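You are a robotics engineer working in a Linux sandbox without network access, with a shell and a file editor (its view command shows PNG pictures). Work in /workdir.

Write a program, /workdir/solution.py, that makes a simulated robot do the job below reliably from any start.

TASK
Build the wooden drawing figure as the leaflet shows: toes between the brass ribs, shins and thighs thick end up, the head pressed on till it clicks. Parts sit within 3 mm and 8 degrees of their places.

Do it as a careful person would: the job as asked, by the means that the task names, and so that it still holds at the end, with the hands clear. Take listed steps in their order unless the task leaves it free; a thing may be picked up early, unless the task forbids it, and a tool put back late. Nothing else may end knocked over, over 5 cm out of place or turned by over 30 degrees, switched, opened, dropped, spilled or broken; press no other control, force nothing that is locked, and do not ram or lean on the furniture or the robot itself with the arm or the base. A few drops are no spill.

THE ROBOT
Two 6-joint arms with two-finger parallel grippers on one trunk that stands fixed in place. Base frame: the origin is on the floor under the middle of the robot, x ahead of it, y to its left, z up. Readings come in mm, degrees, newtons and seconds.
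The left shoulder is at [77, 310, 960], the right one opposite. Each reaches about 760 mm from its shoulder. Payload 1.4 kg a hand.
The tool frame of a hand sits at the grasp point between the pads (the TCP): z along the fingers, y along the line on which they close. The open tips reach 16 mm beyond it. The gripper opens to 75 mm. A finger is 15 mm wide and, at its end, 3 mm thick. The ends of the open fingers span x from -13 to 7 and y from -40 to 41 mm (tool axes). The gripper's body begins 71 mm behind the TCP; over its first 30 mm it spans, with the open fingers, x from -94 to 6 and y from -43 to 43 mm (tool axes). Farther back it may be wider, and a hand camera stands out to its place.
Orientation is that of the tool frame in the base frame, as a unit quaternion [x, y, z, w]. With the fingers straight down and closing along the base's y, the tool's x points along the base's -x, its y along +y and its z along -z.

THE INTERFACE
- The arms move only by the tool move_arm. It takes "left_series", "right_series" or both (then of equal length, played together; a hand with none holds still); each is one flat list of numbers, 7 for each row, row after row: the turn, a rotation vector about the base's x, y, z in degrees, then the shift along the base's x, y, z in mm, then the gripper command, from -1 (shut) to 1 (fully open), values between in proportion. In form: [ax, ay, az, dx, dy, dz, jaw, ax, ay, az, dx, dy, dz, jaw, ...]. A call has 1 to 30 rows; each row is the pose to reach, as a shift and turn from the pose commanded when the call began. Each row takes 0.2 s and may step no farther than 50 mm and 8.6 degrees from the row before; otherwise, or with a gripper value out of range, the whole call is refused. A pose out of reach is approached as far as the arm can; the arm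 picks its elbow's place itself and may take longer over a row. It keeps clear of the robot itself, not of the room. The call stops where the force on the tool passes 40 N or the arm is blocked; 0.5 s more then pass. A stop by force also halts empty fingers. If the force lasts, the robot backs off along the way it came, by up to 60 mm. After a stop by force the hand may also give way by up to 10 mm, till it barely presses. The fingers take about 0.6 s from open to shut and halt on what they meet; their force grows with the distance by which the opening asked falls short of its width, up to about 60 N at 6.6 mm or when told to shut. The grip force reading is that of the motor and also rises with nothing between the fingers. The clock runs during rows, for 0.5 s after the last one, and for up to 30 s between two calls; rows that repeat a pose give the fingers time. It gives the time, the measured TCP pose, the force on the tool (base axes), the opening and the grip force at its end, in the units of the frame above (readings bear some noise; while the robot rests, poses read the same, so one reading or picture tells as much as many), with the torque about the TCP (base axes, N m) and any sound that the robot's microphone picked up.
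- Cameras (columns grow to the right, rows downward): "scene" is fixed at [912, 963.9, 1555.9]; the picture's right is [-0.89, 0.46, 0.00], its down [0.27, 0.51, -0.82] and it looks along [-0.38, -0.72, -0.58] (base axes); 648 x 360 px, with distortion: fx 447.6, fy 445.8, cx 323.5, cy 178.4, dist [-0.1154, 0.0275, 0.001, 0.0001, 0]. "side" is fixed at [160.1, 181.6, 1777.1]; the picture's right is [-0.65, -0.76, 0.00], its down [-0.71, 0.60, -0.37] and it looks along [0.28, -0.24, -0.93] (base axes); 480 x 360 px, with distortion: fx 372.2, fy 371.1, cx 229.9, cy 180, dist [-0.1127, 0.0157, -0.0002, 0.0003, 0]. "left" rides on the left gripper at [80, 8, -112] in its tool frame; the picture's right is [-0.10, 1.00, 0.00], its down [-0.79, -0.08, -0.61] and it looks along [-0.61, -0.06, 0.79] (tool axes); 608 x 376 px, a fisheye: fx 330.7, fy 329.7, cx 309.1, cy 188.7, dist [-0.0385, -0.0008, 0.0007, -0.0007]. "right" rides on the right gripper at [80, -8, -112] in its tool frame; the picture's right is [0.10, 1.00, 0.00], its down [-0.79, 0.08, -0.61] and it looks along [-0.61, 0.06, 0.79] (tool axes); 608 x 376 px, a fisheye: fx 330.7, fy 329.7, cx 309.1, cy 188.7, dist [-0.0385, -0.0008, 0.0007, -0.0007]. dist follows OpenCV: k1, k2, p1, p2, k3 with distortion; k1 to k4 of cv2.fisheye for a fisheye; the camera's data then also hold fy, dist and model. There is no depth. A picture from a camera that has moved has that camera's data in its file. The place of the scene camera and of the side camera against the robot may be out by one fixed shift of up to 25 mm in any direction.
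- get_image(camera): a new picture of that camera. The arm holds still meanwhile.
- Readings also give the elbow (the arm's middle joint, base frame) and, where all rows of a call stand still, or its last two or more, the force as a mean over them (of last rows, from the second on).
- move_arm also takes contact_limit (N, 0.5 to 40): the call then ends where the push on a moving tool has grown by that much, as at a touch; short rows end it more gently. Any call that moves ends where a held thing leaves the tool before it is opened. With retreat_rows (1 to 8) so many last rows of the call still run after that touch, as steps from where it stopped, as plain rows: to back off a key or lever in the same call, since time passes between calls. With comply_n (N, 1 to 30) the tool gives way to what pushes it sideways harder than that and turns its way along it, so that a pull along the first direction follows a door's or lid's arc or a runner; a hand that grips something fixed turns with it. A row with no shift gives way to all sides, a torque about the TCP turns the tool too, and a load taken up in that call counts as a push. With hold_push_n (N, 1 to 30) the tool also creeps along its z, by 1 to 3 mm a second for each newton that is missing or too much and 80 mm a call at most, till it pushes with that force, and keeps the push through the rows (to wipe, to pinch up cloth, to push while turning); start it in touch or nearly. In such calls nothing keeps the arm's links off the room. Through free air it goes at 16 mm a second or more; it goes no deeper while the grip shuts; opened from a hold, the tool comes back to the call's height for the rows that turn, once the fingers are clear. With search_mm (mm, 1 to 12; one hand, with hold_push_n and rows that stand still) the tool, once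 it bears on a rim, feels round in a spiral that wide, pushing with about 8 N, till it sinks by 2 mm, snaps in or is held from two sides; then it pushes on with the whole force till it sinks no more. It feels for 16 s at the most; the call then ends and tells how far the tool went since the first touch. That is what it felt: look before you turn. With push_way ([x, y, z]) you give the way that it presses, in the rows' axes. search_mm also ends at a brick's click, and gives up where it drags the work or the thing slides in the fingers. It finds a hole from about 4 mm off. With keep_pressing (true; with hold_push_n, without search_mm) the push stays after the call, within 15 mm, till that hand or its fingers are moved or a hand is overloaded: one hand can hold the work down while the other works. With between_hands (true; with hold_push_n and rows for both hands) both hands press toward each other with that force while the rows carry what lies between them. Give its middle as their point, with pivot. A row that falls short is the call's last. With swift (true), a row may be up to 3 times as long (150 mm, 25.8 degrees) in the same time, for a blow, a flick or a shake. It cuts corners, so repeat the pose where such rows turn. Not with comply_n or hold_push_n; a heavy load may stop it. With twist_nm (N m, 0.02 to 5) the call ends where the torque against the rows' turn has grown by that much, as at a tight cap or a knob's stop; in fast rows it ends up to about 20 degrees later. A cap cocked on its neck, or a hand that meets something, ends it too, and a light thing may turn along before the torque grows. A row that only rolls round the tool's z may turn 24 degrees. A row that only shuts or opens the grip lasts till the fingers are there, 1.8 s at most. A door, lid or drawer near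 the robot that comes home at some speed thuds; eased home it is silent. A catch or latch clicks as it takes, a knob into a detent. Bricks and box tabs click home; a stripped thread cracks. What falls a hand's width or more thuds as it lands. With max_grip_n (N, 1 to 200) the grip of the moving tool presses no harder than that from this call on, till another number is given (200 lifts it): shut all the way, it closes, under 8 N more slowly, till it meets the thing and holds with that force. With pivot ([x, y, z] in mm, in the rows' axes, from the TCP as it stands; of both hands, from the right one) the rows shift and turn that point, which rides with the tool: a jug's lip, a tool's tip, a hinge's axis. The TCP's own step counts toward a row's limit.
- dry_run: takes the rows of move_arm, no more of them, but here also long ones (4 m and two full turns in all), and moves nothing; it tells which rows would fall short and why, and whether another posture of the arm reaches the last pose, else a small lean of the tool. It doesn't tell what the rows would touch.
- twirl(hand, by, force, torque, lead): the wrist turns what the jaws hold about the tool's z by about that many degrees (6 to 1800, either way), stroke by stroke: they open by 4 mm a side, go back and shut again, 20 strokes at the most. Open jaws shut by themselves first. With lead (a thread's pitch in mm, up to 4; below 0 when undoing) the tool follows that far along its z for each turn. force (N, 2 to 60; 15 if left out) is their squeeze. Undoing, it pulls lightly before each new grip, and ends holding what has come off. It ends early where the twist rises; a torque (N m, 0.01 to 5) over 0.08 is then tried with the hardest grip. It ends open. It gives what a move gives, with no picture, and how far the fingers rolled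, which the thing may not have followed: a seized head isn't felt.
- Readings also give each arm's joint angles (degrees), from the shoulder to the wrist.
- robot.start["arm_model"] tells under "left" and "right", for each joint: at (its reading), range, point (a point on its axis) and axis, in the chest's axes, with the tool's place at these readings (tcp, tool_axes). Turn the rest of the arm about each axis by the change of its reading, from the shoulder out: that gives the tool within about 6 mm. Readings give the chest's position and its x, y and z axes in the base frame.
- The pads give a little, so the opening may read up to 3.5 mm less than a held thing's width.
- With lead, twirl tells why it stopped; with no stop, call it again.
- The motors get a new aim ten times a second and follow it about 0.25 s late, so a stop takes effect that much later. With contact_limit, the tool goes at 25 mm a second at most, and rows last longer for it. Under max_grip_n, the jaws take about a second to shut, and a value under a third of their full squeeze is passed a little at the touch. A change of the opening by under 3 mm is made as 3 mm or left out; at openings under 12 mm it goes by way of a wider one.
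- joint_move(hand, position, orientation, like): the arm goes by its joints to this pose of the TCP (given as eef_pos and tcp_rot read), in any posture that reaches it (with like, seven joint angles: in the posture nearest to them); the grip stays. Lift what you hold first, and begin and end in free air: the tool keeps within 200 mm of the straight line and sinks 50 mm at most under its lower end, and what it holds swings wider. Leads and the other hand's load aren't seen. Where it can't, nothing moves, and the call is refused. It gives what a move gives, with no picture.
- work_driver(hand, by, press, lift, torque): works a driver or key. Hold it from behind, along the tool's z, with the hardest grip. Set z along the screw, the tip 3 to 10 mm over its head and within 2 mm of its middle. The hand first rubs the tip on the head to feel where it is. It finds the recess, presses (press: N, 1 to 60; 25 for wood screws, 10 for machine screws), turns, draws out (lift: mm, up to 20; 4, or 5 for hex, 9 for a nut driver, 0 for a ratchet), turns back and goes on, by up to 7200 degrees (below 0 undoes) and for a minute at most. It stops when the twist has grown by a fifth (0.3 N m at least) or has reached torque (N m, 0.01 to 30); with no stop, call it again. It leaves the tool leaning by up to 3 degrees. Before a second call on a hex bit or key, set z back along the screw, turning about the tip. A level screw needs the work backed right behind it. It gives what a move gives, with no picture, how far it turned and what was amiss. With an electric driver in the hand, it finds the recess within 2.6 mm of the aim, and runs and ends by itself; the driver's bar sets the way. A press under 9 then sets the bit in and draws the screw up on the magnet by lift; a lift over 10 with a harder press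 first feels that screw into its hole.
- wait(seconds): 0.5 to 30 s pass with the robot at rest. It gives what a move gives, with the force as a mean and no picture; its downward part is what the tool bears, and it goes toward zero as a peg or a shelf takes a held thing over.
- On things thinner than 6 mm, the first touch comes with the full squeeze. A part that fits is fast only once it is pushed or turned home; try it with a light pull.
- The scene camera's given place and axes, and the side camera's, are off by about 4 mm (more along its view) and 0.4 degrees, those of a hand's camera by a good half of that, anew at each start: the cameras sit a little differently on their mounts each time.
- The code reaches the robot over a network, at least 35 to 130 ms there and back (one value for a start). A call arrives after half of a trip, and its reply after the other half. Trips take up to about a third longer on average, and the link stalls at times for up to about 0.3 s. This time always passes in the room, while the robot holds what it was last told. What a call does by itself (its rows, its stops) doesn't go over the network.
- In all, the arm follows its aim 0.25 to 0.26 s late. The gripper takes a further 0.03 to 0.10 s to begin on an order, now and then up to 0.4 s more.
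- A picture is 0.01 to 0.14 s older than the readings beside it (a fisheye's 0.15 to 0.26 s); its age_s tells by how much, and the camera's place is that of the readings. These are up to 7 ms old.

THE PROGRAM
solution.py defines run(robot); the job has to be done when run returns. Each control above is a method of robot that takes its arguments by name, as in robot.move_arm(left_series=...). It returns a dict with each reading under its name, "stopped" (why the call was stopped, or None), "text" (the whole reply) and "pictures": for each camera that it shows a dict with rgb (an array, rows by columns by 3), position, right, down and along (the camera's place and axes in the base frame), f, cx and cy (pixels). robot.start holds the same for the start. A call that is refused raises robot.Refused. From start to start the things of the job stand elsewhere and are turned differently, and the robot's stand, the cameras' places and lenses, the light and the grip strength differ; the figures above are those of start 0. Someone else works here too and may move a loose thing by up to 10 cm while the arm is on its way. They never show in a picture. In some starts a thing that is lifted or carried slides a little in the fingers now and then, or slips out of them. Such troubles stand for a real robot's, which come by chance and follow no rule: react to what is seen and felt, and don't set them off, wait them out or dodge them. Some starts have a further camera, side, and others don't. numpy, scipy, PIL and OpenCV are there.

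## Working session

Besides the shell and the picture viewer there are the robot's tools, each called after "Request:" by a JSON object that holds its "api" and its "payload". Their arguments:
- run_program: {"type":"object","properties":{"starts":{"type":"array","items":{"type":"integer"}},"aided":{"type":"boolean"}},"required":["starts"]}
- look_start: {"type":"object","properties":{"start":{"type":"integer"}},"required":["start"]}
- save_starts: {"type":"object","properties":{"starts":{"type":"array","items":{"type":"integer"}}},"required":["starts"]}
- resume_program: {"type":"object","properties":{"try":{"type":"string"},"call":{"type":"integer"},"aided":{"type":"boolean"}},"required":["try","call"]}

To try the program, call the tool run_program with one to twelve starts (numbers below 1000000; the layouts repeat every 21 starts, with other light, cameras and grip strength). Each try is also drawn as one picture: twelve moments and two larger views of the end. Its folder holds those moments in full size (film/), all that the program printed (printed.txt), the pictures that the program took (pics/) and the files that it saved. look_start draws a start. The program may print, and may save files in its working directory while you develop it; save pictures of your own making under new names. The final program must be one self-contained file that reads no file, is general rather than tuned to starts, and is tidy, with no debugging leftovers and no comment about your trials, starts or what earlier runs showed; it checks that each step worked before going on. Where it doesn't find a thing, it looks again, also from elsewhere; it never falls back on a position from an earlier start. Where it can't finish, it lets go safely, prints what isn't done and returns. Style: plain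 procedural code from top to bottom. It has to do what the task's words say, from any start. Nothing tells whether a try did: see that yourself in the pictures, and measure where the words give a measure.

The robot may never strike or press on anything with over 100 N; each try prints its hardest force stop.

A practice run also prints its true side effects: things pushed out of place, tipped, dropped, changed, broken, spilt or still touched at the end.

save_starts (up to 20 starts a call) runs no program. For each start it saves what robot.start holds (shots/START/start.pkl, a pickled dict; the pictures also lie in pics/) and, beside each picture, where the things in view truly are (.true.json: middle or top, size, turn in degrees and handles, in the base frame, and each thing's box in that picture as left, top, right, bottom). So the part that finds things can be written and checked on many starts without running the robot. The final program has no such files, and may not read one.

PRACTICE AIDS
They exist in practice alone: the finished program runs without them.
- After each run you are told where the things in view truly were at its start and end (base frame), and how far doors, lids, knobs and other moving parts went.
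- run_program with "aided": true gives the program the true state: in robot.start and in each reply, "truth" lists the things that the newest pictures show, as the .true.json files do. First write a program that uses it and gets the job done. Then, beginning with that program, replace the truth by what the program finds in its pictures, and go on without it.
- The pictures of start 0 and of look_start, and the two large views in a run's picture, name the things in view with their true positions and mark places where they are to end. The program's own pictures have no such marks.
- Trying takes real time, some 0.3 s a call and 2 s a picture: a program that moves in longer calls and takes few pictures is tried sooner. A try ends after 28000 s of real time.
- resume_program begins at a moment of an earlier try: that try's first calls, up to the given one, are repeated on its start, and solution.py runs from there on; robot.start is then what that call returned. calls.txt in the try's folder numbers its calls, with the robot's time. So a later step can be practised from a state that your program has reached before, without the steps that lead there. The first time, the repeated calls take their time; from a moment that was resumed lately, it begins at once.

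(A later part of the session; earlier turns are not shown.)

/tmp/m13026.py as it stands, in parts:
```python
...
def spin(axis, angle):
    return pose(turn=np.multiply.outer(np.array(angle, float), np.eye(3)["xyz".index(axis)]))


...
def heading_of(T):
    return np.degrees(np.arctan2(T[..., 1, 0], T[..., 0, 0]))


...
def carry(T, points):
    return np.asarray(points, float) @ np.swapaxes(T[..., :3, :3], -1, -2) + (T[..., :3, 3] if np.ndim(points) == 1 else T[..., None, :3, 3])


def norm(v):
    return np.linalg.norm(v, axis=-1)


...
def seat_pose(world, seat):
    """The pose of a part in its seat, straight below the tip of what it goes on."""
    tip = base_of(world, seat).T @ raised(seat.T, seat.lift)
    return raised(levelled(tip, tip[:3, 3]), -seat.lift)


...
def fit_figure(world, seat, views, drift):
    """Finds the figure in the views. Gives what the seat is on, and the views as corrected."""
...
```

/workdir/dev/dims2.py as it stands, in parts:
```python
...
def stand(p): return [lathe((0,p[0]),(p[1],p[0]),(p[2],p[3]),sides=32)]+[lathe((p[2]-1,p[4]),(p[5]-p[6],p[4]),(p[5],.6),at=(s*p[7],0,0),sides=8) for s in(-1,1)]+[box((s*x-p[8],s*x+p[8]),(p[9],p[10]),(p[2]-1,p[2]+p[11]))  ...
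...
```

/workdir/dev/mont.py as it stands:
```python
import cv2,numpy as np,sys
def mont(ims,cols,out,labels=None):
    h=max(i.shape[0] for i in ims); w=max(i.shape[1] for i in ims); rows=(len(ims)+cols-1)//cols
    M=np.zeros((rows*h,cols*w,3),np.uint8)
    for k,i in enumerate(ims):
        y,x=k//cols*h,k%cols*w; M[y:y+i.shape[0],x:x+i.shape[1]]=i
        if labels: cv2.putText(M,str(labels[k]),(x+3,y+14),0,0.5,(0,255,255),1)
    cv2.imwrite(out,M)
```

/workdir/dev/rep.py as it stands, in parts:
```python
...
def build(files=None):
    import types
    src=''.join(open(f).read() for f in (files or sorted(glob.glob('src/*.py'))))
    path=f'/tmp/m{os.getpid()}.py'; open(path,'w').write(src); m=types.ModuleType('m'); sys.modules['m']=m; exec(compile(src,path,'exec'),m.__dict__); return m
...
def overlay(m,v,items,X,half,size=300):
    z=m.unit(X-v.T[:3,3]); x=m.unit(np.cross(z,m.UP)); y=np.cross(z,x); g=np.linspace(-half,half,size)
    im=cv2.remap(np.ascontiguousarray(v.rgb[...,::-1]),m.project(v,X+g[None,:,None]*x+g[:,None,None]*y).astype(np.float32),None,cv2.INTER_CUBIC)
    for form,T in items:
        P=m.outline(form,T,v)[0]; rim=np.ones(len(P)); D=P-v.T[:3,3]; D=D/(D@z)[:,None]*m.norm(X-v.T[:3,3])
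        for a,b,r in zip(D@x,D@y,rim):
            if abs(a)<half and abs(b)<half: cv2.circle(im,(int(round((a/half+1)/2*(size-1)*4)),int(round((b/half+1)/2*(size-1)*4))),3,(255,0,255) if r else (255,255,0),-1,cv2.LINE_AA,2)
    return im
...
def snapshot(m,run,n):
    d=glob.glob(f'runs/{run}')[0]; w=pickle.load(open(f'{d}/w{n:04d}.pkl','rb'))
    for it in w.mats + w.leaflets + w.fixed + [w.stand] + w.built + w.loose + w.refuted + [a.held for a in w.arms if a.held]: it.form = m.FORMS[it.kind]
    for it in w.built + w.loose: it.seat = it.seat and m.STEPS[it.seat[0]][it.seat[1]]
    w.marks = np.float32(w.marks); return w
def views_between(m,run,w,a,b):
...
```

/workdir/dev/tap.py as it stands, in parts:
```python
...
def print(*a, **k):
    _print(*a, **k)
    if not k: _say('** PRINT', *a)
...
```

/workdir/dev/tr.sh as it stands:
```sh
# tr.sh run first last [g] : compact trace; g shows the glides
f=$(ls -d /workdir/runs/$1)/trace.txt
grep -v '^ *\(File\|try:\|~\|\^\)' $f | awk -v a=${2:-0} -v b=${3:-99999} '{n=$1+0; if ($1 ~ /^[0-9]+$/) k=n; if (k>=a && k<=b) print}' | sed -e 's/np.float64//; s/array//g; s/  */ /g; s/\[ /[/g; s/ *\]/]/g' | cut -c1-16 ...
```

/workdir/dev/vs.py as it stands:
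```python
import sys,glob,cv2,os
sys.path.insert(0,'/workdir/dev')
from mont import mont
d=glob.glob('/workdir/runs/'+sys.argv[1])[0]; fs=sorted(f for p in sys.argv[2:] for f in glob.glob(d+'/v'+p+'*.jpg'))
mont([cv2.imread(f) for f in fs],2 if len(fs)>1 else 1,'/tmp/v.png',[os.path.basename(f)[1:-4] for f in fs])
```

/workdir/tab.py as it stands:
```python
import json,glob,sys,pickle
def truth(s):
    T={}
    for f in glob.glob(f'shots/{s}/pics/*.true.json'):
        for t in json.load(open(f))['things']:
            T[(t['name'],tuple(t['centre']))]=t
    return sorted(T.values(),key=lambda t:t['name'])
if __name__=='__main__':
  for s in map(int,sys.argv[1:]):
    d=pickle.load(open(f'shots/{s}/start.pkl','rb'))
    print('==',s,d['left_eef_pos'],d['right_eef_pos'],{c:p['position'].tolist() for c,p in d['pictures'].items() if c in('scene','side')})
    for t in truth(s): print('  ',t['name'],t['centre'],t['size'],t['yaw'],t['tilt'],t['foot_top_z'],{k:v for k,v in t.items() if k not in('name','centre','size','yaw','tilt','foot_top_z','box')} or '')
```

```bash
cd /workdir; sh dev/tr.sh 034_start4 | awk '/advance chest/{f=1} f' | grep -v "fit_figure chest" | head -150
```

```text
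 875 == advance chest 1
 875 take chest right pitch 48>48 w 32.4 stop 0 cost 0.6 seat [458. -89.1 960.5]
 879 take chest conf 0.59 [357.4 -380.8 737.] tilt 0.0 hd 118.5 [59] 
 885 width 31.0
 885 thread chest right pitch 48 stop 0
 895 fit_figure pelvis conf 0.60 [459.5 -83.2 882.4] tilt 0.7 hd -117.3 [66, 52, 55] 
 895 fit_hold chest conf 0.52 [464.2 -84.4 998.7] tilt 2.1 hd -118.2 [54, 51, 48] [163. 171.]
 895 in hand [-0.9 0.2 0.4] [1.2 -0. -1.2] off [4.7 -0.4 14.3] [-0.9 -1.9 -1.]
 910 fit_figure pelvis conf 0.59 [459.7 -83.2 883.] tilt 0.6 hd -113.8 [60, 62, 52] 
 910 fit_hold chest conf 0.53 [459.1 -84.4 974.9] tilt 0.3 hd -117.0 [56, 53, 47] [220. 222.]
 910 in hand [-0.1 -0.1 0.1] [0.3 0.1 -0.3] off [-0.6 -0.2 -10.8] [-0.2 -0.2 -3.7]
 921 fit_figure pelvis conf 0.54 [460.5 -83.5 882.9] tilt 0.8 hd -117.3 [55, 49] 
 921 check_seat chest conf 0.55 [459.6 -84.3 927.2] tilt 0.3 hd -113.2 [51, 59] 
 921 SEAT chest
 921 == advance arm 2
 927 examine arm conf 0.52 [485.2 -334.4 853.7] tilt 3.9 hd 89.8 [52, 50] 
 927 take arm right pitch 34>30 w 21.6 stop 0 cost 1.7 seat [442.2 -125.6 967.8]
 931 take arm conf 0.57 [485.4 -334.5 853.5] tilt 3.9 hd 90.1 [57] 
 940 width 19.8
 940 thread arm right pitch 30 stop 0
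 952 fit_hold arm conf 0.50 [444.4 -122. 987.] tilt 3.4 hd -111.5 [45, 55, 52] [195. 199.]
 952 in hand [-0.6 0.4 -0.6] [-1.3 3. -0.5] off [0.4 -1.2 13.7] [-2.9 1.8 1.7]
 967 fit_hold arm conf 0.50 [443.7 -120.7 962.7] tilt 0.3 hd -113.5 [47, 45, 56] [193. 193.]
 967 in hand [0.3 -0. -0.2] [0.5 0.3 0.2] off [-0.1 0.3 -10.3] [-0.3 -0.2 -0.4]
 978 check_seat arm conf 0.49 [444.3 -122.2 958.2] tilt 3.7 hd -113.8 [44, 53] 
 978 SEAT arm
 978 == advance arm 1
 985 examine arm conf 0.53 [486.8 -372.7 854.5] tilt 5.1 hd -96.7 [56, 49] 
 985 take arm right pitch 49>54 w 21.6 stop 0 cost 3.1 seat [473.4 -54.5 969.9]
 990 take arm conf 0.51 [486.7 -372.5 854.9] tilt 5.0 hd -96.0 [51] 
 999 width 19.8
 999 thread arm right pitch 54 stop 0
1011 fit_hold arm conf 0.51 [476.2 -46.7 987.9] tilt 2.1 hd 71.2 [48, 44, 55] [175. 176.]
1011 in hand [-0.4 1. 1.2] [-2.3 -1.3 -4.] off [1.1 0.3 13.8] [0.3 -2.1 3.5]
1026 fit_hold arm conf 0.52 [474.5 -46.2 964.5] tilt 0.7 hd 64.8 [-6, 47, 56] [100. 105.]
1026 in hand [-0.7 -0.1 -0.1] [2. -0.2 2.2] off [-0.7 -0.3 -9.2] [0.5 0.4 -3.]
1037 check_seat arm conf 0.45 [474.8 -45.3 957.6] tilt 2.9 hd 89.9 [51, 36] 
1044 check_seat arm conf 0.55 [475.4 -46.5 958.4] tilt 2.7 hd 72.5 [56, 54] 
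1044 SEAT arm
1044 == advance head 1
1044 take head right pitch 54>54 w 26.8 stop 0 cost 0.4 seat [455.1 -86.3 1006.6]
1048 take head conf 0.57 [484.9 -237.8 737.3] tilt 0.0 hd -2.8 [57] 
1054 width 24.8
1054 press right pitch 54
1067 fit_hold head conf 0.45 [456.2 -84.8 994.3] tilt 13.9 hd -24.7 [46, 40, 42] [37. 75.]
1067 in hand [0.1 -0.2 1.8] [-0.8 12.8 3.7] off [-4.2 -0.8 10.2] [-1.9 13.8 -0.]
1067 == advance head 1
1067 press right pitch 67
1079 fit_hold head conf 0.57 [461.7 -81.7 999.6] tilt 6.1 hd 3.2 [46, 59, 61] [80. 81.]
1079 in hand [-0.3 0.9 1.1] [5.8 -4.5 -1.2] off [0.7 0.8 14.7] [1.7 -5.8 -0.]
1098 fit_hold head conf 0.45 [459.6 -84. 988.1] tilt 0.6 hd 4.6 [31, 47, 56] [73. 74.]
1098 in hand [1. 0.6 -1.1] [-1.2 0.6 -0.1] off [-0.5 -0.4 3.4] [-0.3 0.6 -0.]
1100 !! stopped in row 14 (right hand): the arm was blocked; the commanded pose is now the measured one heard: snap / stopped in row 14 (right hand): the arm was blo
1110 check_seat head conf 0.57 [461.3 -82.9 985.8] tilt 0.3 hd -3.5 [47, 64] 
1110 SEAT head
1118 check_seat arm conf 0.36 [445.4 -122.2 958.5] tilt 1.5 hd -103.7 [48, 23] 
1124 check_seat arm conf 0.46 [444.7 -121.1 958.5] tilt 4.1 hd -108.9 [47, 45] 
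1124 SEAT arm
1132 check_seat arm conf 0.48 [476.7 -46. 958.6] tilt 2.5 hd 86.7 [49, 46] 
1139 check_seat arm conf 0.34 [476.2 -45.6 958.5] tilt 4.3 hd 78.6 [43, 26] 
1139 ** PRINT Setback: the arm doesn't sit right
1139 == recover
1142 == advance arm 1
1142 take arm left pitch 87>86 w 12.9 stop 0 cost 4.4 seat [484.9 -14.8 922.6]
1146 take arm conf 0.33 [476. -46. 958.4] tilt 4.2 hd 76.1 [33] 
1163 ** PRINT Setback: the arm binds in this grip
1163 == recover
1168 == advance arm 1
1176 examine arm conf 0.55 [481.3 -50. 960.3] tilt 5.7 hd 72.6 [54, 55] 
1176 take arm left pitch 75>73 w 12.9 stop 0 cost 5.3 seat [487.5 -13.2 926.7]
1182 take arm conf 0.33 [481.3 -50.4 960.6] tilt 5.7 hd 70.3 [33] 
1206 ** PRINT Setback: the arm binds in this grip
1206 == recover
1272 find_stand stand conf 0.45 [459.9 -84.2 729.2] tilt 0.1 hd -117.8 [0, 42, 43, 46, 53, 50, 42, 47, 39, 40] [-1912. -1870. -1866. -1845. -1853. -1821. -1778. -180
 -1563. -1596. -1593. -1551. -1576. -1606. -1617. -1616. -1592. -1548. -1502. -1432. -1390. -1305. -1199. -1058. -926. -737. -534. -463. -368. -297. -343. -473. -672
 -1451. -1554. -1635. -1695. -1724. -1742. -1776. -1735. -1699. -1636. -1608. -1618. -1664. -1700. -1657. -1654. -1707. -1748. -1764. -1708. -1704. -1700. -1671. -15
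 -1516. -1474. -1474. -1494. -1505. -1587. -1628. -1664. -1686. -1734. -1771. -1786. -1821. -1804. -1733. -1630. -1592. -1564. -1476. -1374. -1342. -1146. -911. -748
 -1203. -1332. -1519. -1662. -1750. -1791. -1864. -1926.]
1272 find_stand stand conf 0.43 [460.8 -84.1 729.9] tilt 0.1 hd -116.2 [0, 42, 41, 43, 50, 49, 40, 49, 37, 38] [-1912. -1870. -1866. -1845. -1853. -1821. -1778. -180
 -1563. -1596. -1593. -1551. -1576. -1606. -1617. -1616. -1592. -1548. -1502. -1432. -1390. -1305. -1199. -1058. -926. -737. -534. -463. -368. -297. -343. -473. -672
 -1451. -1554. -1635. -1695. -1724. -1742. -1776. -1735. -1699. -1636. -1608. -1618. -1664. -1700. -1657. -1654. -1707. -1748. -1764. -1708. -1704. -1700. -1671. -15
 -1516. -1474. -1474. -1494. -1505. -1587. -1628. -1664. -1686. -1734. -1771. -1786. -1821. -1804. -1733. -1630. -1592. -1564. -1476. -1374. -1342. -1146. -911. -748
 -1203. -1332. -1519. -1662. -1750. -1791. -1864. -1926.]
1272 STOCK 19 [460.8 -84.1 729.9] -116 [('arm', 486, -38, 0)]
1272 == advance arm 1
1279 examine arm conf 0.36 [485. -50.5 959.] tilt 6.0 hd 69.0 [52, 17] 
1279 take arm left pitch 80>79 w 12.9 stop 0 cost 6.1 seat [487.4 -14.9 923.8]
1285 take arm conf 0.28 [484.8 -50.4 958.9] tilt 6.0 hd 67.7 [28] 
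1285 ** PRINT Setback: the arm has moved
1285 == recover
1288 == advance arm 1
1295 examine arm conf 0.37 [485.6 -50.9 959.2] tilt 8.5 hd 70.4 [50, 20] 
1295 take arm left pitch 77>80 w 12.9 stop 0 cost 5.6 seat [484.8 -14.9 923.6]
1300 take arm conf 0.24 [485.5 -51. 959.1] tilt 8.5 hd 70.5 [24] 
1300 ** PRINT Setback: the arm has moved
1300 == recover
1303 == advance arm 1
1310 examine arm conf 0.47 [485.6 -51.5 958.9] tilt 11.6 hd 61.8 [53, 40] 
1310 take arm left pitch 82>88 w 12.9 stop 0 cost 5.9 seat [481.3 -13.2 923.5]
1316 take arm conf 0.23 [485.5 -51.7 959.1] tilt 11.6 hd 61.4 [23] 
1316 ** PRINT Setback: the arm has moved
1316 == recover
1386 find_stand stand conf 0.44 [460.2 -84.3 728.9] tilt 0.1 hd -117.9 [44, 46, 45, 42, 48, 58, 33, 45, 0, 38, 39] [-3075. -3043. -3079. -2969. -2906. -2796. -2801. 
 -2647. -2771. -2766. -2820. -2859. -2881. -2885. -2883. -2850. -2751. -2650. -2629. -2541. -2320. -2216. -2043. -1740. -1384. -1220. -1083. -848. -764. -982. -1301.
 -2444. -2681. -2757. -2812. -2861. -2868. -2855. -2859. -2819. -2662. -2617. -2592. -2617. -2565. -2596. -2637. -2655. -2725. -2714. -2750. -2790. -2756. -2701. -26
 -2548. -2511. -2484. -2548. -2562. -2533. -2597. -2677. -2753. -2796. -2842. -2843. -2853. -2762. -2686. -2640. -2538. -2455. -2400. -2324. -2247. -2000. -1702. -14
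 -1986. -2296. -2479. -2651. -2840. -2970. -3062. -3126.]
1386 find_stand stand conf 0.42 [460.8 -84.1 729.9] tilt 0.1 hd -116.2 [41, 46, 42, 41, 48, 58, 33, 44, 0, 35, 36] [-3075. -3043. -3079. -2969. -2906. -2796. -2801. 
 -2647. -2771. -2766. -2820. -2859. -2881. -2885. -2883. -2850. -2751. -2650. -2629. -2541. -2320. -2216. -2043. -1740. -1384. -1220. -1083. -848. -764. -982. -1301.
 -2444. -2681. -2757. -2812. -2861. -2868. -2855. -2859. -2819. -2662. -2617. -2592. -2617. -2565. -2596. -2637. -2655. -2725. -2714. -2750. -2790. -2756. -2701. -26
 -2548. -2511. -2484. -2548. -2562. -2533. -2597. -2677. -2753. -2796. -2842. -2843. -2853. -2762. -2686. -2640. -2538. -2455. -2400. -2324. -2247. -2000. -1702. -14
 -1986. -2296. -2479. -2651. -2840. -2970. -3062. -3126.]
1386 STOCK 21 [460.8 -84.1 729.9] -116 [('arm', 488, -37, 0)]
1386 == advance arm 1
1393 examine arm conf 0.36 [484.6 -51.2 958.6] tilt 8.2 hd 59.5 [52, 19] 
1393 take arm left pitch 85>86 w 12.9 stop 0 cost 5.5 seat [484.5 -12.4 923.9]
1398 take arm conf 0.26 [484.6 -51.5 958.3] tilt 8.2 hd 58.0 [26] 
1398 ** PRINT Setback: the arm has moved
1398 == recover
1401 == advance arm 1
1407 examine arm conf 0.45 [484.7 -51.3 958.5] tilt 9.8 hd 52.6 [52, 37] 
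1407 take arm left pitch 80>80 w 12.9 stop 0 cost 6.4 seat [484.8 -14.9 923.6]
1412 take arm conf 0.21 [484.7 -51.2 958.4] tilt 9.8 hd 52.6 [21] 
1412 ** PRINT Setback: the arm has moved
1412 == recover
1415 == advance arm 1
1422 examine arm conf 0.55 [484.7 -51. 958.4] tilt 3.7 hd 53.2 [56, 53] 
1422 take arm left pitch 86>84 w 12.9 stop 0 cost 6.1 seat [480. -16.8 922.9]
1428 take arm conf 0.53 [485. -51.4 958.5] tilt 3.7 hd 53.8 [53] 
1448 ** PRINT Setback: the arm binds in this grip
1451 ** PRINT Not done: arm not in place.
1451 mem 477
1451 real 1942 cpu 233 {'photograph': 9, 'search': 27, 'fit': 16, 'agreement': 2, 'take_stock': 32, 'first_look': 38, 'route': 84, 'look': 87, 'plan_move': 37, 'glid
```

```bash
cd /workdir; python3 dev/vs.py 034_start4 1026_fit_hold 1037 1044 1118 1124 1132 1139 1176
```

```text
(no output)
```

View /tmp/v.png

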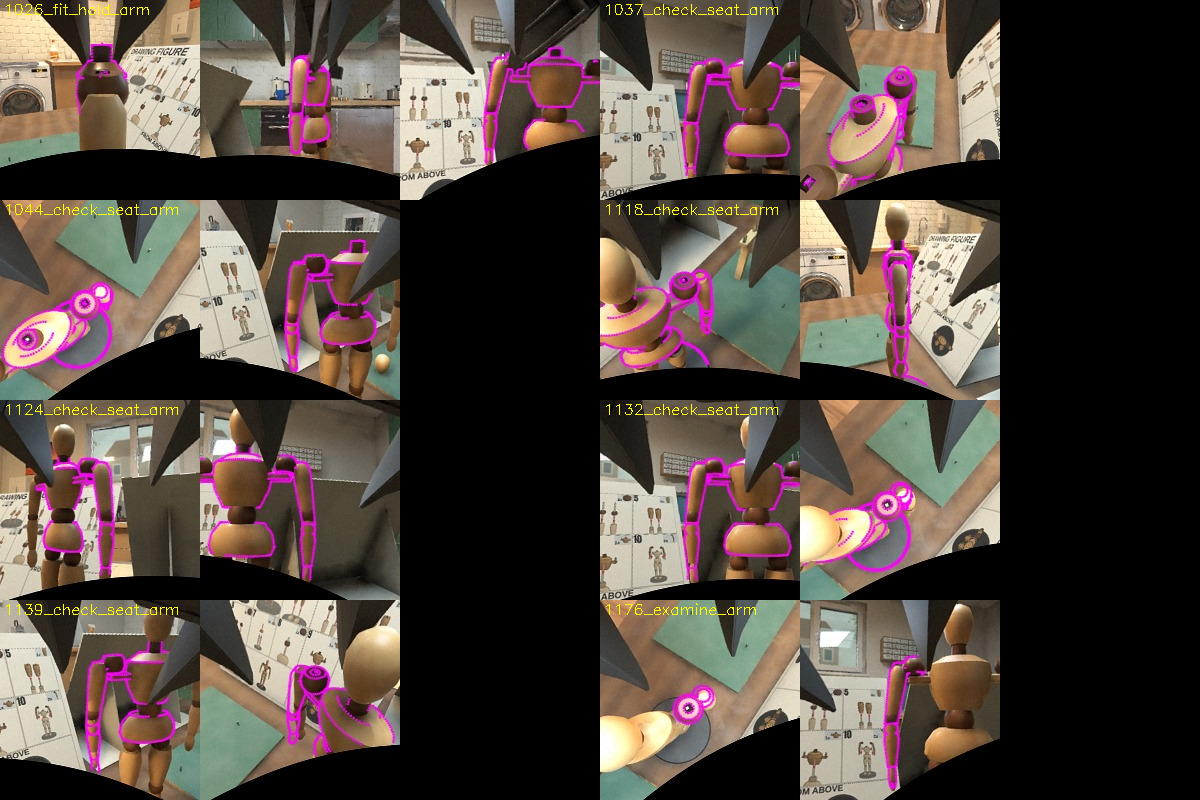

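View /workdir/runs/034_start4/film.png

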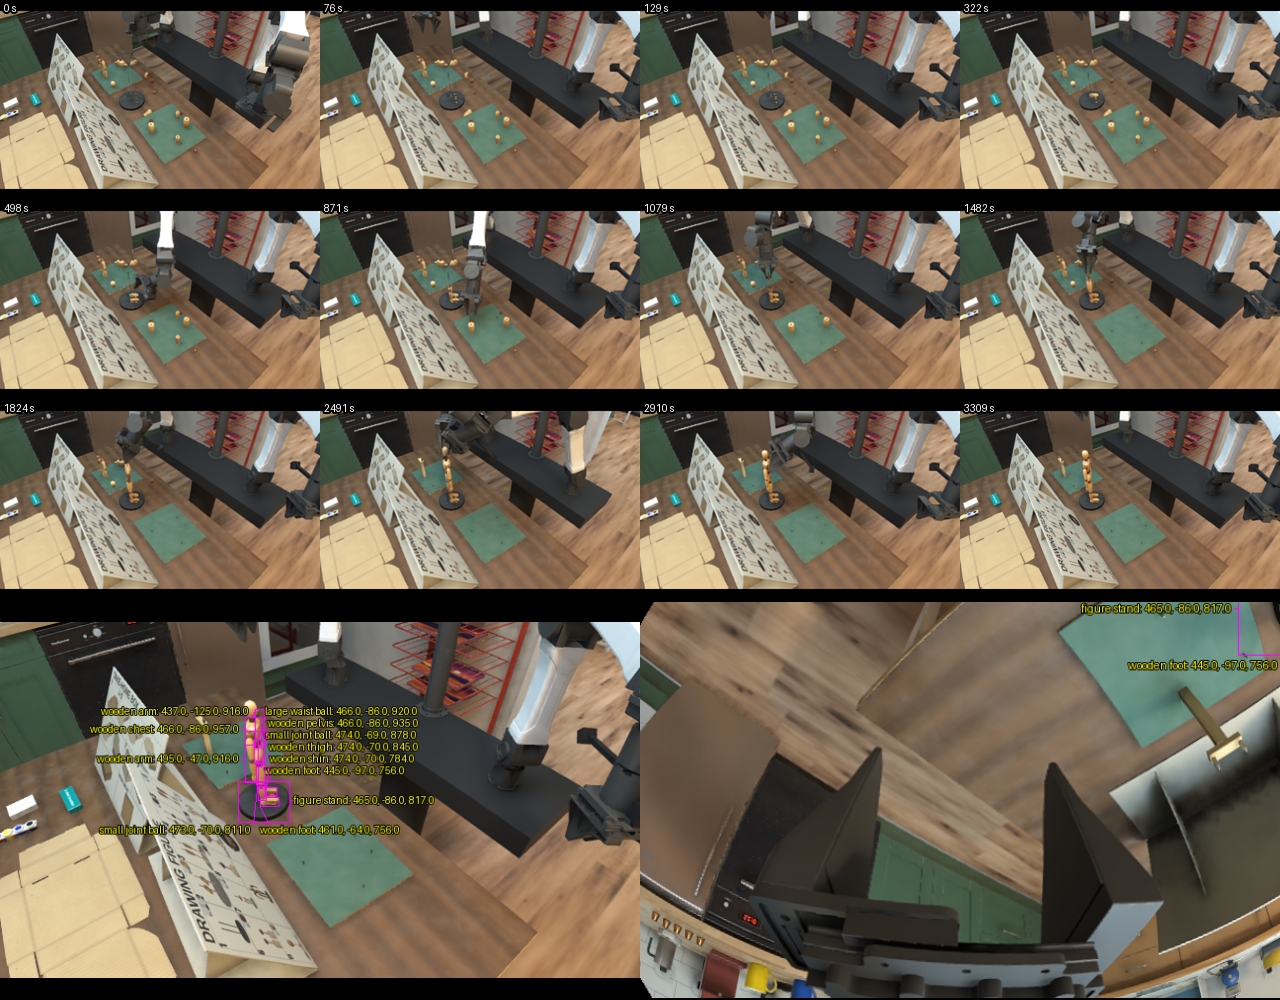

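```bash
cd /workdir; ls start0/pics runs/034_start17/film; python3 -c "
import cv2
a=cv2.imread('start0/pics/000_scene.png'); b=cv2.imread('start0/pics/000_side.png'); print(a.shape,b.shape)
a=cv2.resize(a[60:300,100:420],None,fx=3,fy=3,interpolation=cv2.INTER_CUBIC); b=cv2.resize(b[60:300,120:360],None,fx=3,fy=3,interpolation=cv2.INTER_CUBIC)
cv2.imwrite('/tmp/v.png',cv2.hconcat([a,b]))"; cat shots/0/pics/000_scene.true.json | head -c 1500
```

```text
runs/034_start17/film:
00_0s.png
01_51s.png
02_131s.png
03_257s.png
04_406s.png
05_635s.png
06_981s.png
07_1211s.png
08_1492s.png
09_1838s.png
10_2518s.png
11_2816s.png

start0/pics:
000_left.json
000_left.png
000_right.json
000_right.png
000_scene.json
000_scene.png
000_side.json
000_side.png
(360, 648, 3) (360, 480, 3)
{"time_s": 0.0, "things": [{"name": "figure stand", "centre": [477.0, -92.0, 817.0], "size": [130.0, 130.0, 175.0], "yaw": 173.0, "tilt": 0, "foot_top_z": [730.0, 905.0], "box": [267, 132, 308, 193]}, {"name": "wooden foot", "centre": [366.0, 7.0, 738.0], "size": [18.0, 45.0, 16.0], "yaw": -91.0, "tilt": 0, "foot_top_z": [730.0, 746.0], "box": [328, 183, 342, 191]}, {"name": "wooden foot", "centre": [474.0, 65.0, 745.0], "size": [18.0, 45.0, 16.0], "yaw": 129.0, "tilt": 33, "foot_top_z": [728.0, 761.0], "box": [306, 200, 317, 210]}, {"name": "wooden shin", "centre": [419.0, 159.0, 759.0], "size": [17.0, 17.0, 41.0], "yaw": -81.0, "tilt": 0, "foot_top_z": [739.0, 780.0], "box": [341, 206, 347, 221]}, {"name": "wooden shin", "centre": [470.0, 288.0, 759.0], "size": [17.0, 17.0, 41.0], "yaw": -81.0, "tilt": 0, "foot_top_z": [739.0, 780.0], "box": [349, 241, 356, 257]}, {"name": "small joint ball", "centre": [588.0, -62.0, 736.0], "size": [18.0, 18.0, 13.0], "yaw": 114.0, "tilt": 0, "foot_top_z": [730.0, 743.0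], "box": [255, 192, 262, 197]}, {"name": "small joint ball", "centre": [315.0, 256.0, 736.0], "size": [18.0, 18.0, 13.0], "yaw": -68.0, "tilt": 0, "foot_top_z": [730.0, 743.0], "box": [392, 226, 399, 233]}, {"name": "wooden thigh", "centre": [545.0, 168.0, 766.0], "size": [26.0, 26.0, 54.0], "yaw": 40.0, "tilt": 0, "foot_top_z": [739.0, 793.0], "box": [299, 217, 309, 238]}, {"name": "wooden thigh", "centre": [410.0, 218.0, 766.0], "size": [26.0, 26.0, 54.0], "yaw": -81.0, "
```

View /tmp/v.png

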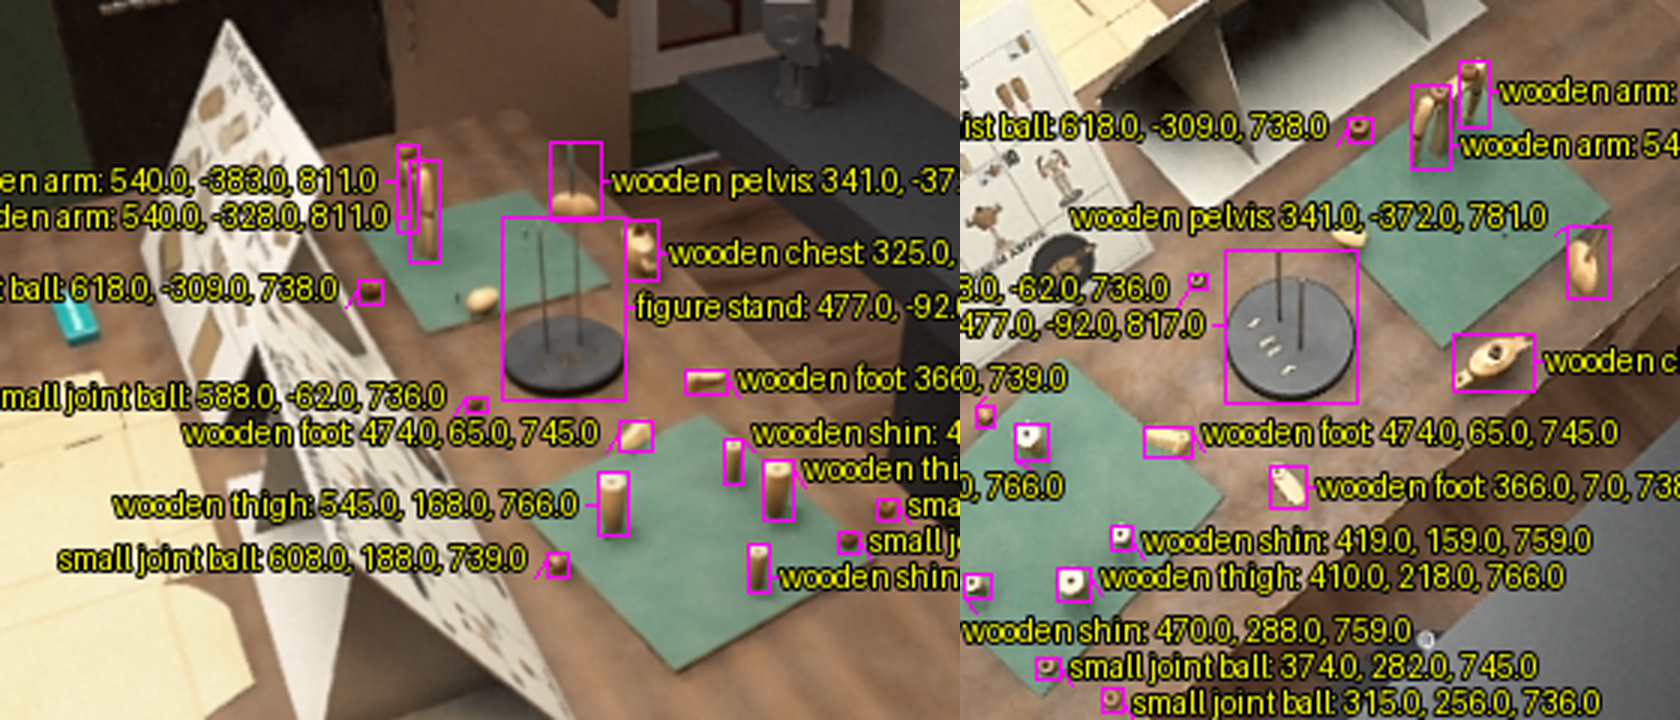

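```bash
cd /workdir; sh dev/tr.sh 034_start3 0 9999 g | grep -v '^ *[-0-9. ]*\]*$' | cut -c1-220 | head -60; python3 dev/vs.py 034_start3 '*'
```

```text
 89 find_stand stand conf 0.59 [478.5 -16. 725.6] tilt 0.4 hd -22.3 [48, 62, 67, 58, 59, 61, 59, 55, 66, 64, 55, 51, 48, 50] [-88. 29.]
 89 find_stand stand conf 0.05 [0. 0. 0.] tilt 0.0 hd 0.0 [0, 0, 0, 0, 0, 0, 2, 0, 0, 0, 9, 3, 0, 0] [-88. 29.]
 89 STOCK 28 [478.5 -16. 725.6] -22 [('arm', 488, -298, 0), ('arm', 472, -364, 0), ('ball', 565, 127, 11), ('ball', 273, 191, 10), ('ball', 304, 25, 9), ('ball', 286
 89 == advance foot 2
 95 examine foot conf 0.68 [408.7 208. 737.8] tilt 0.3 hd 27.7 [68, 66] 
 95 take foot left pitch 36>36 w 45 stop 100 cost 12.5 seat [483.1 -33.8 758.9]
 100 take foot conf 0.12 [408.8 208.1 738.] tilt 0.0 hd 27.7 [12] 
 100 ** PRINT Setback: the foot has moved
 100 == recover
 103 == advance foot 2
 109 examine foot conf 0.19 [413.7 199.1 738.6] tilt 31.3 hd -13.4 [21, 15] 
 109 ** PRINT Setback: the foot isn't where it was
 109 == recover
 201 find_stand stand conf 0.58 [478.5 -16.3 725.8] tilt 0.5 hd -20.5 [52, 59, 52, 52, 56, 60, 61, 56, 66, 66, 54, 0, 49, 49] [-89. 28.]
 201 find_stand stand conf 0.58 [478.5 -16. 725.6] tilt 0.4 hd -22.3 [52, 59, 52, 52, 55, 59, 60, 54, 68, 65, 54, 0, 50, 49] [-89. 28.]
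 201 STOCK 28 [478.5 -16. 725.6] -22 [('arm', 472, -365, 0), ('arm', 488, -299, 0), ('ball', 286, -53, 9), ('ball', 565, 127, 9), ('ball', 303, 25, 8), ('ball', 272,
 201 == advance foot 2
 207 examine foot conf 0.69 [394.6 142.5 736.5] tilt 1.6 hd -2.0 [70, 67] 
 207 take foot right pitch 54>54 w 18 stop 36 cost 3.6 seat [489.1 -36.1 758.9]
 213 take foot conf 0.65 [394.4 142.4 735.2] tilt 0.0 hd -1.7 [65] 
     | 763 [0.6 1. 1.1] | 759 [-0.2 1. 1.] | 755 [-1. -0.2 -0.8] | 750 [0. 0.7 0.3] | 790 [-0.4 -0.6 -0.3]
 219 width 16.2
 219 thread foot right pitch 54 stop 36
 230 fit_figure stand conf 0.65 [477.3 -16.8 725.4] tilt 0.2 hd -20.9 [63, 65, 66] 
 230 fit_hold foot conf 0.48 [489. -23.9 912.1] tilt 1.1 hd -17.5 [47, 21, 61] [88. 89.]
 230 in hand [0.5 1.5 0.1] [-3.8 0.2 -2.2] off [-5.1 0.6 11.6] [0. 1.1 3.3]
     | 927 [1.2 0.3 0.6] | 923 [-0.4 -0.5 -0.9] | 919 [0.2 -0.2 0.1] | 913 [-1. 0.8 2.9] | 907 [-1.7 1. -1.2]
 244 fit_figure stand conf 0.63 [476.9 -18.4 725.1] tilt 0.1 hd -21.2 [59, 71, 60] 
 244 fit_hold foot conf 0.44 [491.5 -24.4 889.6] tilt 2.4 hd -20.7 [46, 29, 45] [50. 48.]
 244 in hand [0.5 -0. -1.2] [-1. -0.6 1.3] off [-2.2 0.6 -10.5] [1.5 1.9 0.5]
     | 885 [-1.5 1.5 -2.3] | 855 [-1.4 0.4 0.4] | 825 [-1.1 -0.2 -0.3] | 795 [-0.6 1.1 5.3] | 931 [1.8 -2.5 -0.9]
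 258 fit_figure stand conf 0.61 [478.2 -15.1 726.5] tilt 0.2 hd -21.7 [58, 63] 
 258 check_seat foot conf 0.62 [494.4 -21.8 745.5] tilt 5.6 hd -23.8 [67, 53] 
 264 fit_figure stand conf 0.61 [478.6 -15.2 726.3] tilt 0.3 hd -20.9 [59, 63, 57, 66] 
 264 check_seat foot conf 0.58 [495.1 -21.8 745.4] tilt 5.5 hd -23.8 [51, 63] 
 264 ** PRINT Setback: the foot doesn't sit right
 264 == recover
 355 find_stand stand conf 0.56 [477.9 -17. 726.] tilt 0.2 hd -21.1 [49, 57, 50, 55, 53, 57, 41, 63, 65, 61, 54, 0, 46, 49] [-337. 66.]
 355 find_stand stand conf 0.55 [478.6 -15.2 726.3] tilt 0.3 hd -20.9 [49, 57, 42, 57, 45, 55, 39, 60, 63, 62, 53, 0, 45, 48] [-337. 66.]
 355 STOCK 28 [478.6 -15.2 726.3] -21 [('foot', 491, -33, 29), ('arm', 488, -299, 0), ('arm', 472, -365, 0), ('ball', 565, 127, 10), ('ball', 304, 25, 9), ('ball', 2
 355 == advance foot 2
 355 ** PRINT Setback: no grip gets a foot to its place
 355 == recover
 357 == advance foot 2
 357 ** PRINT Setback: no grip gets a foot to its place
 357 == recover
 359 == advance foot 2
 359 ** PRINT Setback: no grip gets a foot to its place
 359 == recover
 449 find_stand stand conf 0.57 [478.5 -16.2 726.] tilt 0.4 hd -21.2 [49, 58, 60, 59, 56, 55, 56, 57, 64, 62, 51, 46, 48, 47] [-268. 94.]
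 449 find_stand stand conf 0.56 [478.6 -15.2 726.3] tilt 0.3 hd -20.9 [49, 58, 58, 56, 55, 54, 57, 56, 63, 63, 51, 43, 47, 46] [-268. 94.]
 449 STOCK 28 [478.6 -15.2 726.3] -21 [('foot', 491, -33, 29), ('arm', 488, -299, 0), ('arm', 472, -365, 0), ('ball', 565, 127, 11), ('ball', 304, 25, 9), ('ball', 2
 449 == advance foot 2
 449 ** PRINT Setback: no grip gets a foot to its place
 449 == recover
 451 == advance foot 2
 451 ** PRINT Setback: no grip gets a foot to its place
 451 == recover
 453 == advance foot 2
 453 ** PRINT Setback: no grip gets a foot to its place
```

```bash
cd /workdir; sh dev/tr.sh 034_start1 0 9999 g | awk '/advance pelvis/{f=1} f' | grep -v '^ *[-0-9. ]*\]*$' | cut -c1-260 | head -50
```

```text
 662 == advance pelvis 1
 669 examine waist conf 0.19 [544.2 -308.4 734.7] tilt 84.3 hd -91.1 [14, 26] 
 669 ** PRINT Setback: the waist isn't where it was
 669 == recover
 760 find_stand stand conf 0.52 [486.2 8.7 724.1] tilt 0.1 hd -166.5 [47, 54, 54, 0, 55, 59, 51, 40, 51, 60, 52, 0, 46, 45] [-1722. -1686. -1698. -1739. -1728. -1703
 760 find_stand stand conf 0.50 [486.4 8.8 725.3] tilt 0.1 hd -165.6 [45, 54, 54, -1, 53, 58, 51, 34, 45, 56, 52, 0, 45, 44] [-1722. -1686. -1698. -1739. -1728. -170
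 760 STOCK 28 [486.4 8.8 725.3] -166 [('arm', 478, -296, 0), ('arm', 479, -227, 0), ('chest', 277, -328, 41), ('head', 558, -60, 19), ('pelvis', 354, -447, 46), ('wa
 760 == advance pelvis 1
 766 examine waist conf 0.64 [557.3 -297. 723.3] tilt 1.4 hd 3.7 [61, 64] 
 770 !! None right hand out of reach, approached as far as the arm can: row 24 (row 24: the arm would meet the robot's body; short by 17.0 mm and 3.0 degrees)
 770 ** PRINT Setback: the right arm was stopped
 770 == recover
 773 ** PRINT Setback: it found no way there; nothing moved
 773 == recover
 776 ** PRINT Setback: it found no way there; nothing moved
 776 == recover
 779 ** PRINT Setback: it found no way there; nothing moved
 779 == recover
 782 ** PRINT Setback: it found no way there; nothing moved
 782 == recover
 785 ** PRINT Setback: it found no way there; nothing moved
 785 == recover
 788 ** PRINT Setback: it found no way there; nothing moved
 788 == recover
 791 ** PRINT Setback: it found no way there; nothing moved
 792 ** PRINT The hands aren't clear: it found no way there; nothing moved
 792 ** PRINT Not done: pelvis, waist, chest, arm, arm, head not in place.
 792 mem 527
 792 real 1033 cpu 123 {'photograph': 6, 'search': 28, 'fit': 7, 'agreement': 1, 'take_stock': 38, 'first_look': 38, 'route': 27, 'look': 38, 'plan_move': 12, 'glide
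```

```bash
cd /workdir; for r in runs/0*; do grep -E "thread foot|check_seat foot|fit_figure stand" $r/trace.txt 2>/dev/null | awk -v r=${r#runs/} '/thread foot/{p=$4" pitch "$6" stop "$8} /fit_figure/{match($0,/hd [-0-9.]+/); s=substr($0,RSTART+3,RLENGTH-3)} /check_seat foot/{match($0,/tilt [-0-9.]+/); t=substr($0,RSTART+5,RLENGTH-5); match($0,/hd [-0-9.]+/); h=substr($0,RSTART+3,RLENGTH-3); printf "%s | %s | tilt %s dh %.1f\n", r,p,t,h-s}'; done
```

```text
029_start0 | left pitch 48 stop 84 | tilt 1.8 dh 3.6
029_start2 | right pitch 48 stop 92 | tilt 11.3 dh -1.2
029_start2 | right pitch -30 stop 12 | tilt 1.0 dh -0.2
029_start5 | right pitch 48 stop 84 | tilt 1.2 dh 0.5
029_start5 | right pitch 48 stop 84 | tilt 0.5 dh -1.0
029_start7 | right pitch 54 stop 36 | tilt 0.3 dh 0.8
029_start7 | right pitch 48 stop 84 | tilt 1.2 dh 2.4
034_start1 | left pitch 48 stop 56 | tilt 2.6 dh -3.2
034_start1 | left pitch 54 stop 36 | tilt 0.6 dh 0.3
034_start17 | left pitch 18 stop 84 | tilt 1.1 dh -0.6
034_start17 | left pitch 54 stop 88 | tilt 0.7 dh 2.6
034_start3 | right pitch 54 stop 36 | tilt 5.6 dh -2.1
034_start3 | right pitch 54 stop 36 | tilt 5.5 dh -2.9
034_start4 | right pitch 12 stop 108 | tilt 0.4 dh 0.6
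034_start4 | right pitch -12 stop 24 | tilt 0.6 dh -0.4
034_start6 | right pitch 48 stop 84 | tilt 1.0 dh -1.4
034_start6 | right pitch 54 stop 36 | tilt 1.4 dh 0.2
```

```bash
cd /workdir; cat runs/0*/printed.txt | grep -v "^ *$" | sed -E 's/(left|right) //' | sort | uniq -c | sort -rn | head -40; python3 dev/vs.py 034_start3 0244 0258_check 0264_check
```

```text
     18 Setback: all the input array dimensions except for the concatenation axis must match exactly, but along dimension 1, the array at index 0 has size 18 and the array at index 1 has size 9
      8 Setback: the arm isn't where it was
      7 Setback: no grip gets a foot to its place
      7 Setback: it found no way there; nothing moved
      6 Setback: no grip gets a arm to its place
      5 Setback: the arm has moved
      3 Setback: the stand isn't where it was
      3 Setback: the arm was stopped
      3 Setback: the arm binds in this grip
      2 The figure is built.
      2 Setback: the camera can't get a view of the arm
      2 Setback: the ball isn't seen in the hand
      2 Setback: no grip gets a ball to its place
      2 Not done: pelvis, waist, chest, arm, arm, head not in place.
      1 all last):
      1 The hands aren't clear: it found no way there; nothing moved
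      1 Setback: the waist isn't where it was
      1 Setback: the foot isn't where it was
      1 Setback: the foot has moved
      1 Setback: the foot doesn't sit right
      1 Setback: the ball has moved
      1 Setback: the arm finds no free way
      1 Setback: the arm doesn't sit right
      1 Not done: foot, shin, shin, ball, ball, thigh, thigh, ball, ball, pelvis, waist, chest, arm, arm, head not in place.
      1 Not done: foot, foot, shin, shin, ball, ball, thigh, thigh, ball, ball, pelvis, waist, chest, arm, arm, head not in place.
      1 Not done: arm, head not in place.
      1 Not done: arm, arm, head not in place.
      1 Not done: arm not in place.
      1 IndexError: list index out of range
      1   File "solution.py", line 1913, in _run
      1   File "solution.py", line 1885, in run
      1     try: _run(TAP)
      1     item = [i for i in world.loose if i.kind == "arm"][n // 2 % 2]
      1          ~~~~^^^^^
      1            ~~~~~~~~~~~~~~~~~~~~~~~~~~~~~~~~~~~~~~~~~~~^^^^^^^^^^^^
```

View /tmp/v.png

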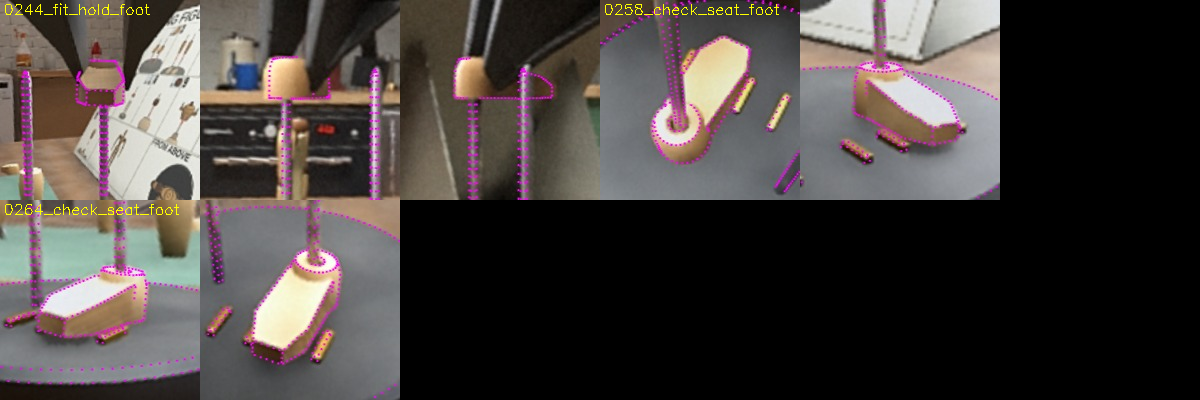

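```bash
cd /workdir; ls runs/034_start4/w*.pkl | tail -14 | xargs -n1 basename | tr '\n' ' '; cat > dev/y1.py <<'E'
from rep import *
m=build(); run='034_start4'; w=snapshot(m,run,1141)
V=views_between(m,run,w,1028,1139)
print([v.call for v in V]); print([(i.kind) for i in w.built],[(i.kind,i.T[:3,3]) for i in w.loose])
item=w.loose[0]; seat=item.seat
ims=[]
for v in V:
    if v.call<1045 or v.call>1125:
        vv=m.fit_figure(w,seat,[v],0.7)[1][0]
        d=vv.T[:3,3]-item.T[:3,3]; dl=d@w.stand.T[:3,:3]
        goal=m.seat_pose(w,seat)@m.spin('y',4)
        ims.append(overlay(m,vv,[(item.form,goal)],m.carry(goal,(15,0,-35 if abs(dl[2])<0.8*m.norm(dl) else 0)),70 if abs(dl[2])<0.8*m.norm(dl) else 35,400))
        print(v.call,dl.round(),m.heading_of(goal))
mont(ims,4,'/tmp/v.png',[str(k) for k in range(len(ims))])
E
cd dev && python3 y1.py
```

```text
w0823.pkl w0874.pkl w0920.pkl w0977.pkl w1043.pkl w1066.pkl w1141.pkl w1167.pkl w1271.pkl w1287.pkl w1302.pkl w1385.pkl w1400.pkl w1414.pkl [1033, 1036, 1039, 1043, 1047, 1057, 1061, 1065, 1070, 1074, 1077, 1089, 1093, 1096, 1106, 1109, 1113, 1117, 1120, 1123, 1127, 1131, 1135, 1138]
['foot', 'foot', 'shin', 'shin', 'ball', 'ball', 'thigh', 'thigh', 'ball', 'ball', 'pelvis', 'waist', 'chest', 'arm', 'head'] [('arm', array([476.19, -45.6 , 958.53]))]
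1033 [ -30. -181.  -38.] 70.75173841147334
1036 [91. 51. 96.] 70.20712345798813
1039 [ -0.  19. 140.] 68.82399229829126
1043 [ -58. -158.   34.] 70.84904367333995
1127 [ -29. -177.  -42.] 71.20917187363018
1131 [  2.  24. 137.] 68.76331172250809
1135 [ -57. -160.   30.] 70.64202292556475
1138 [ 82. -63.  97.] 69.46681295282956
```

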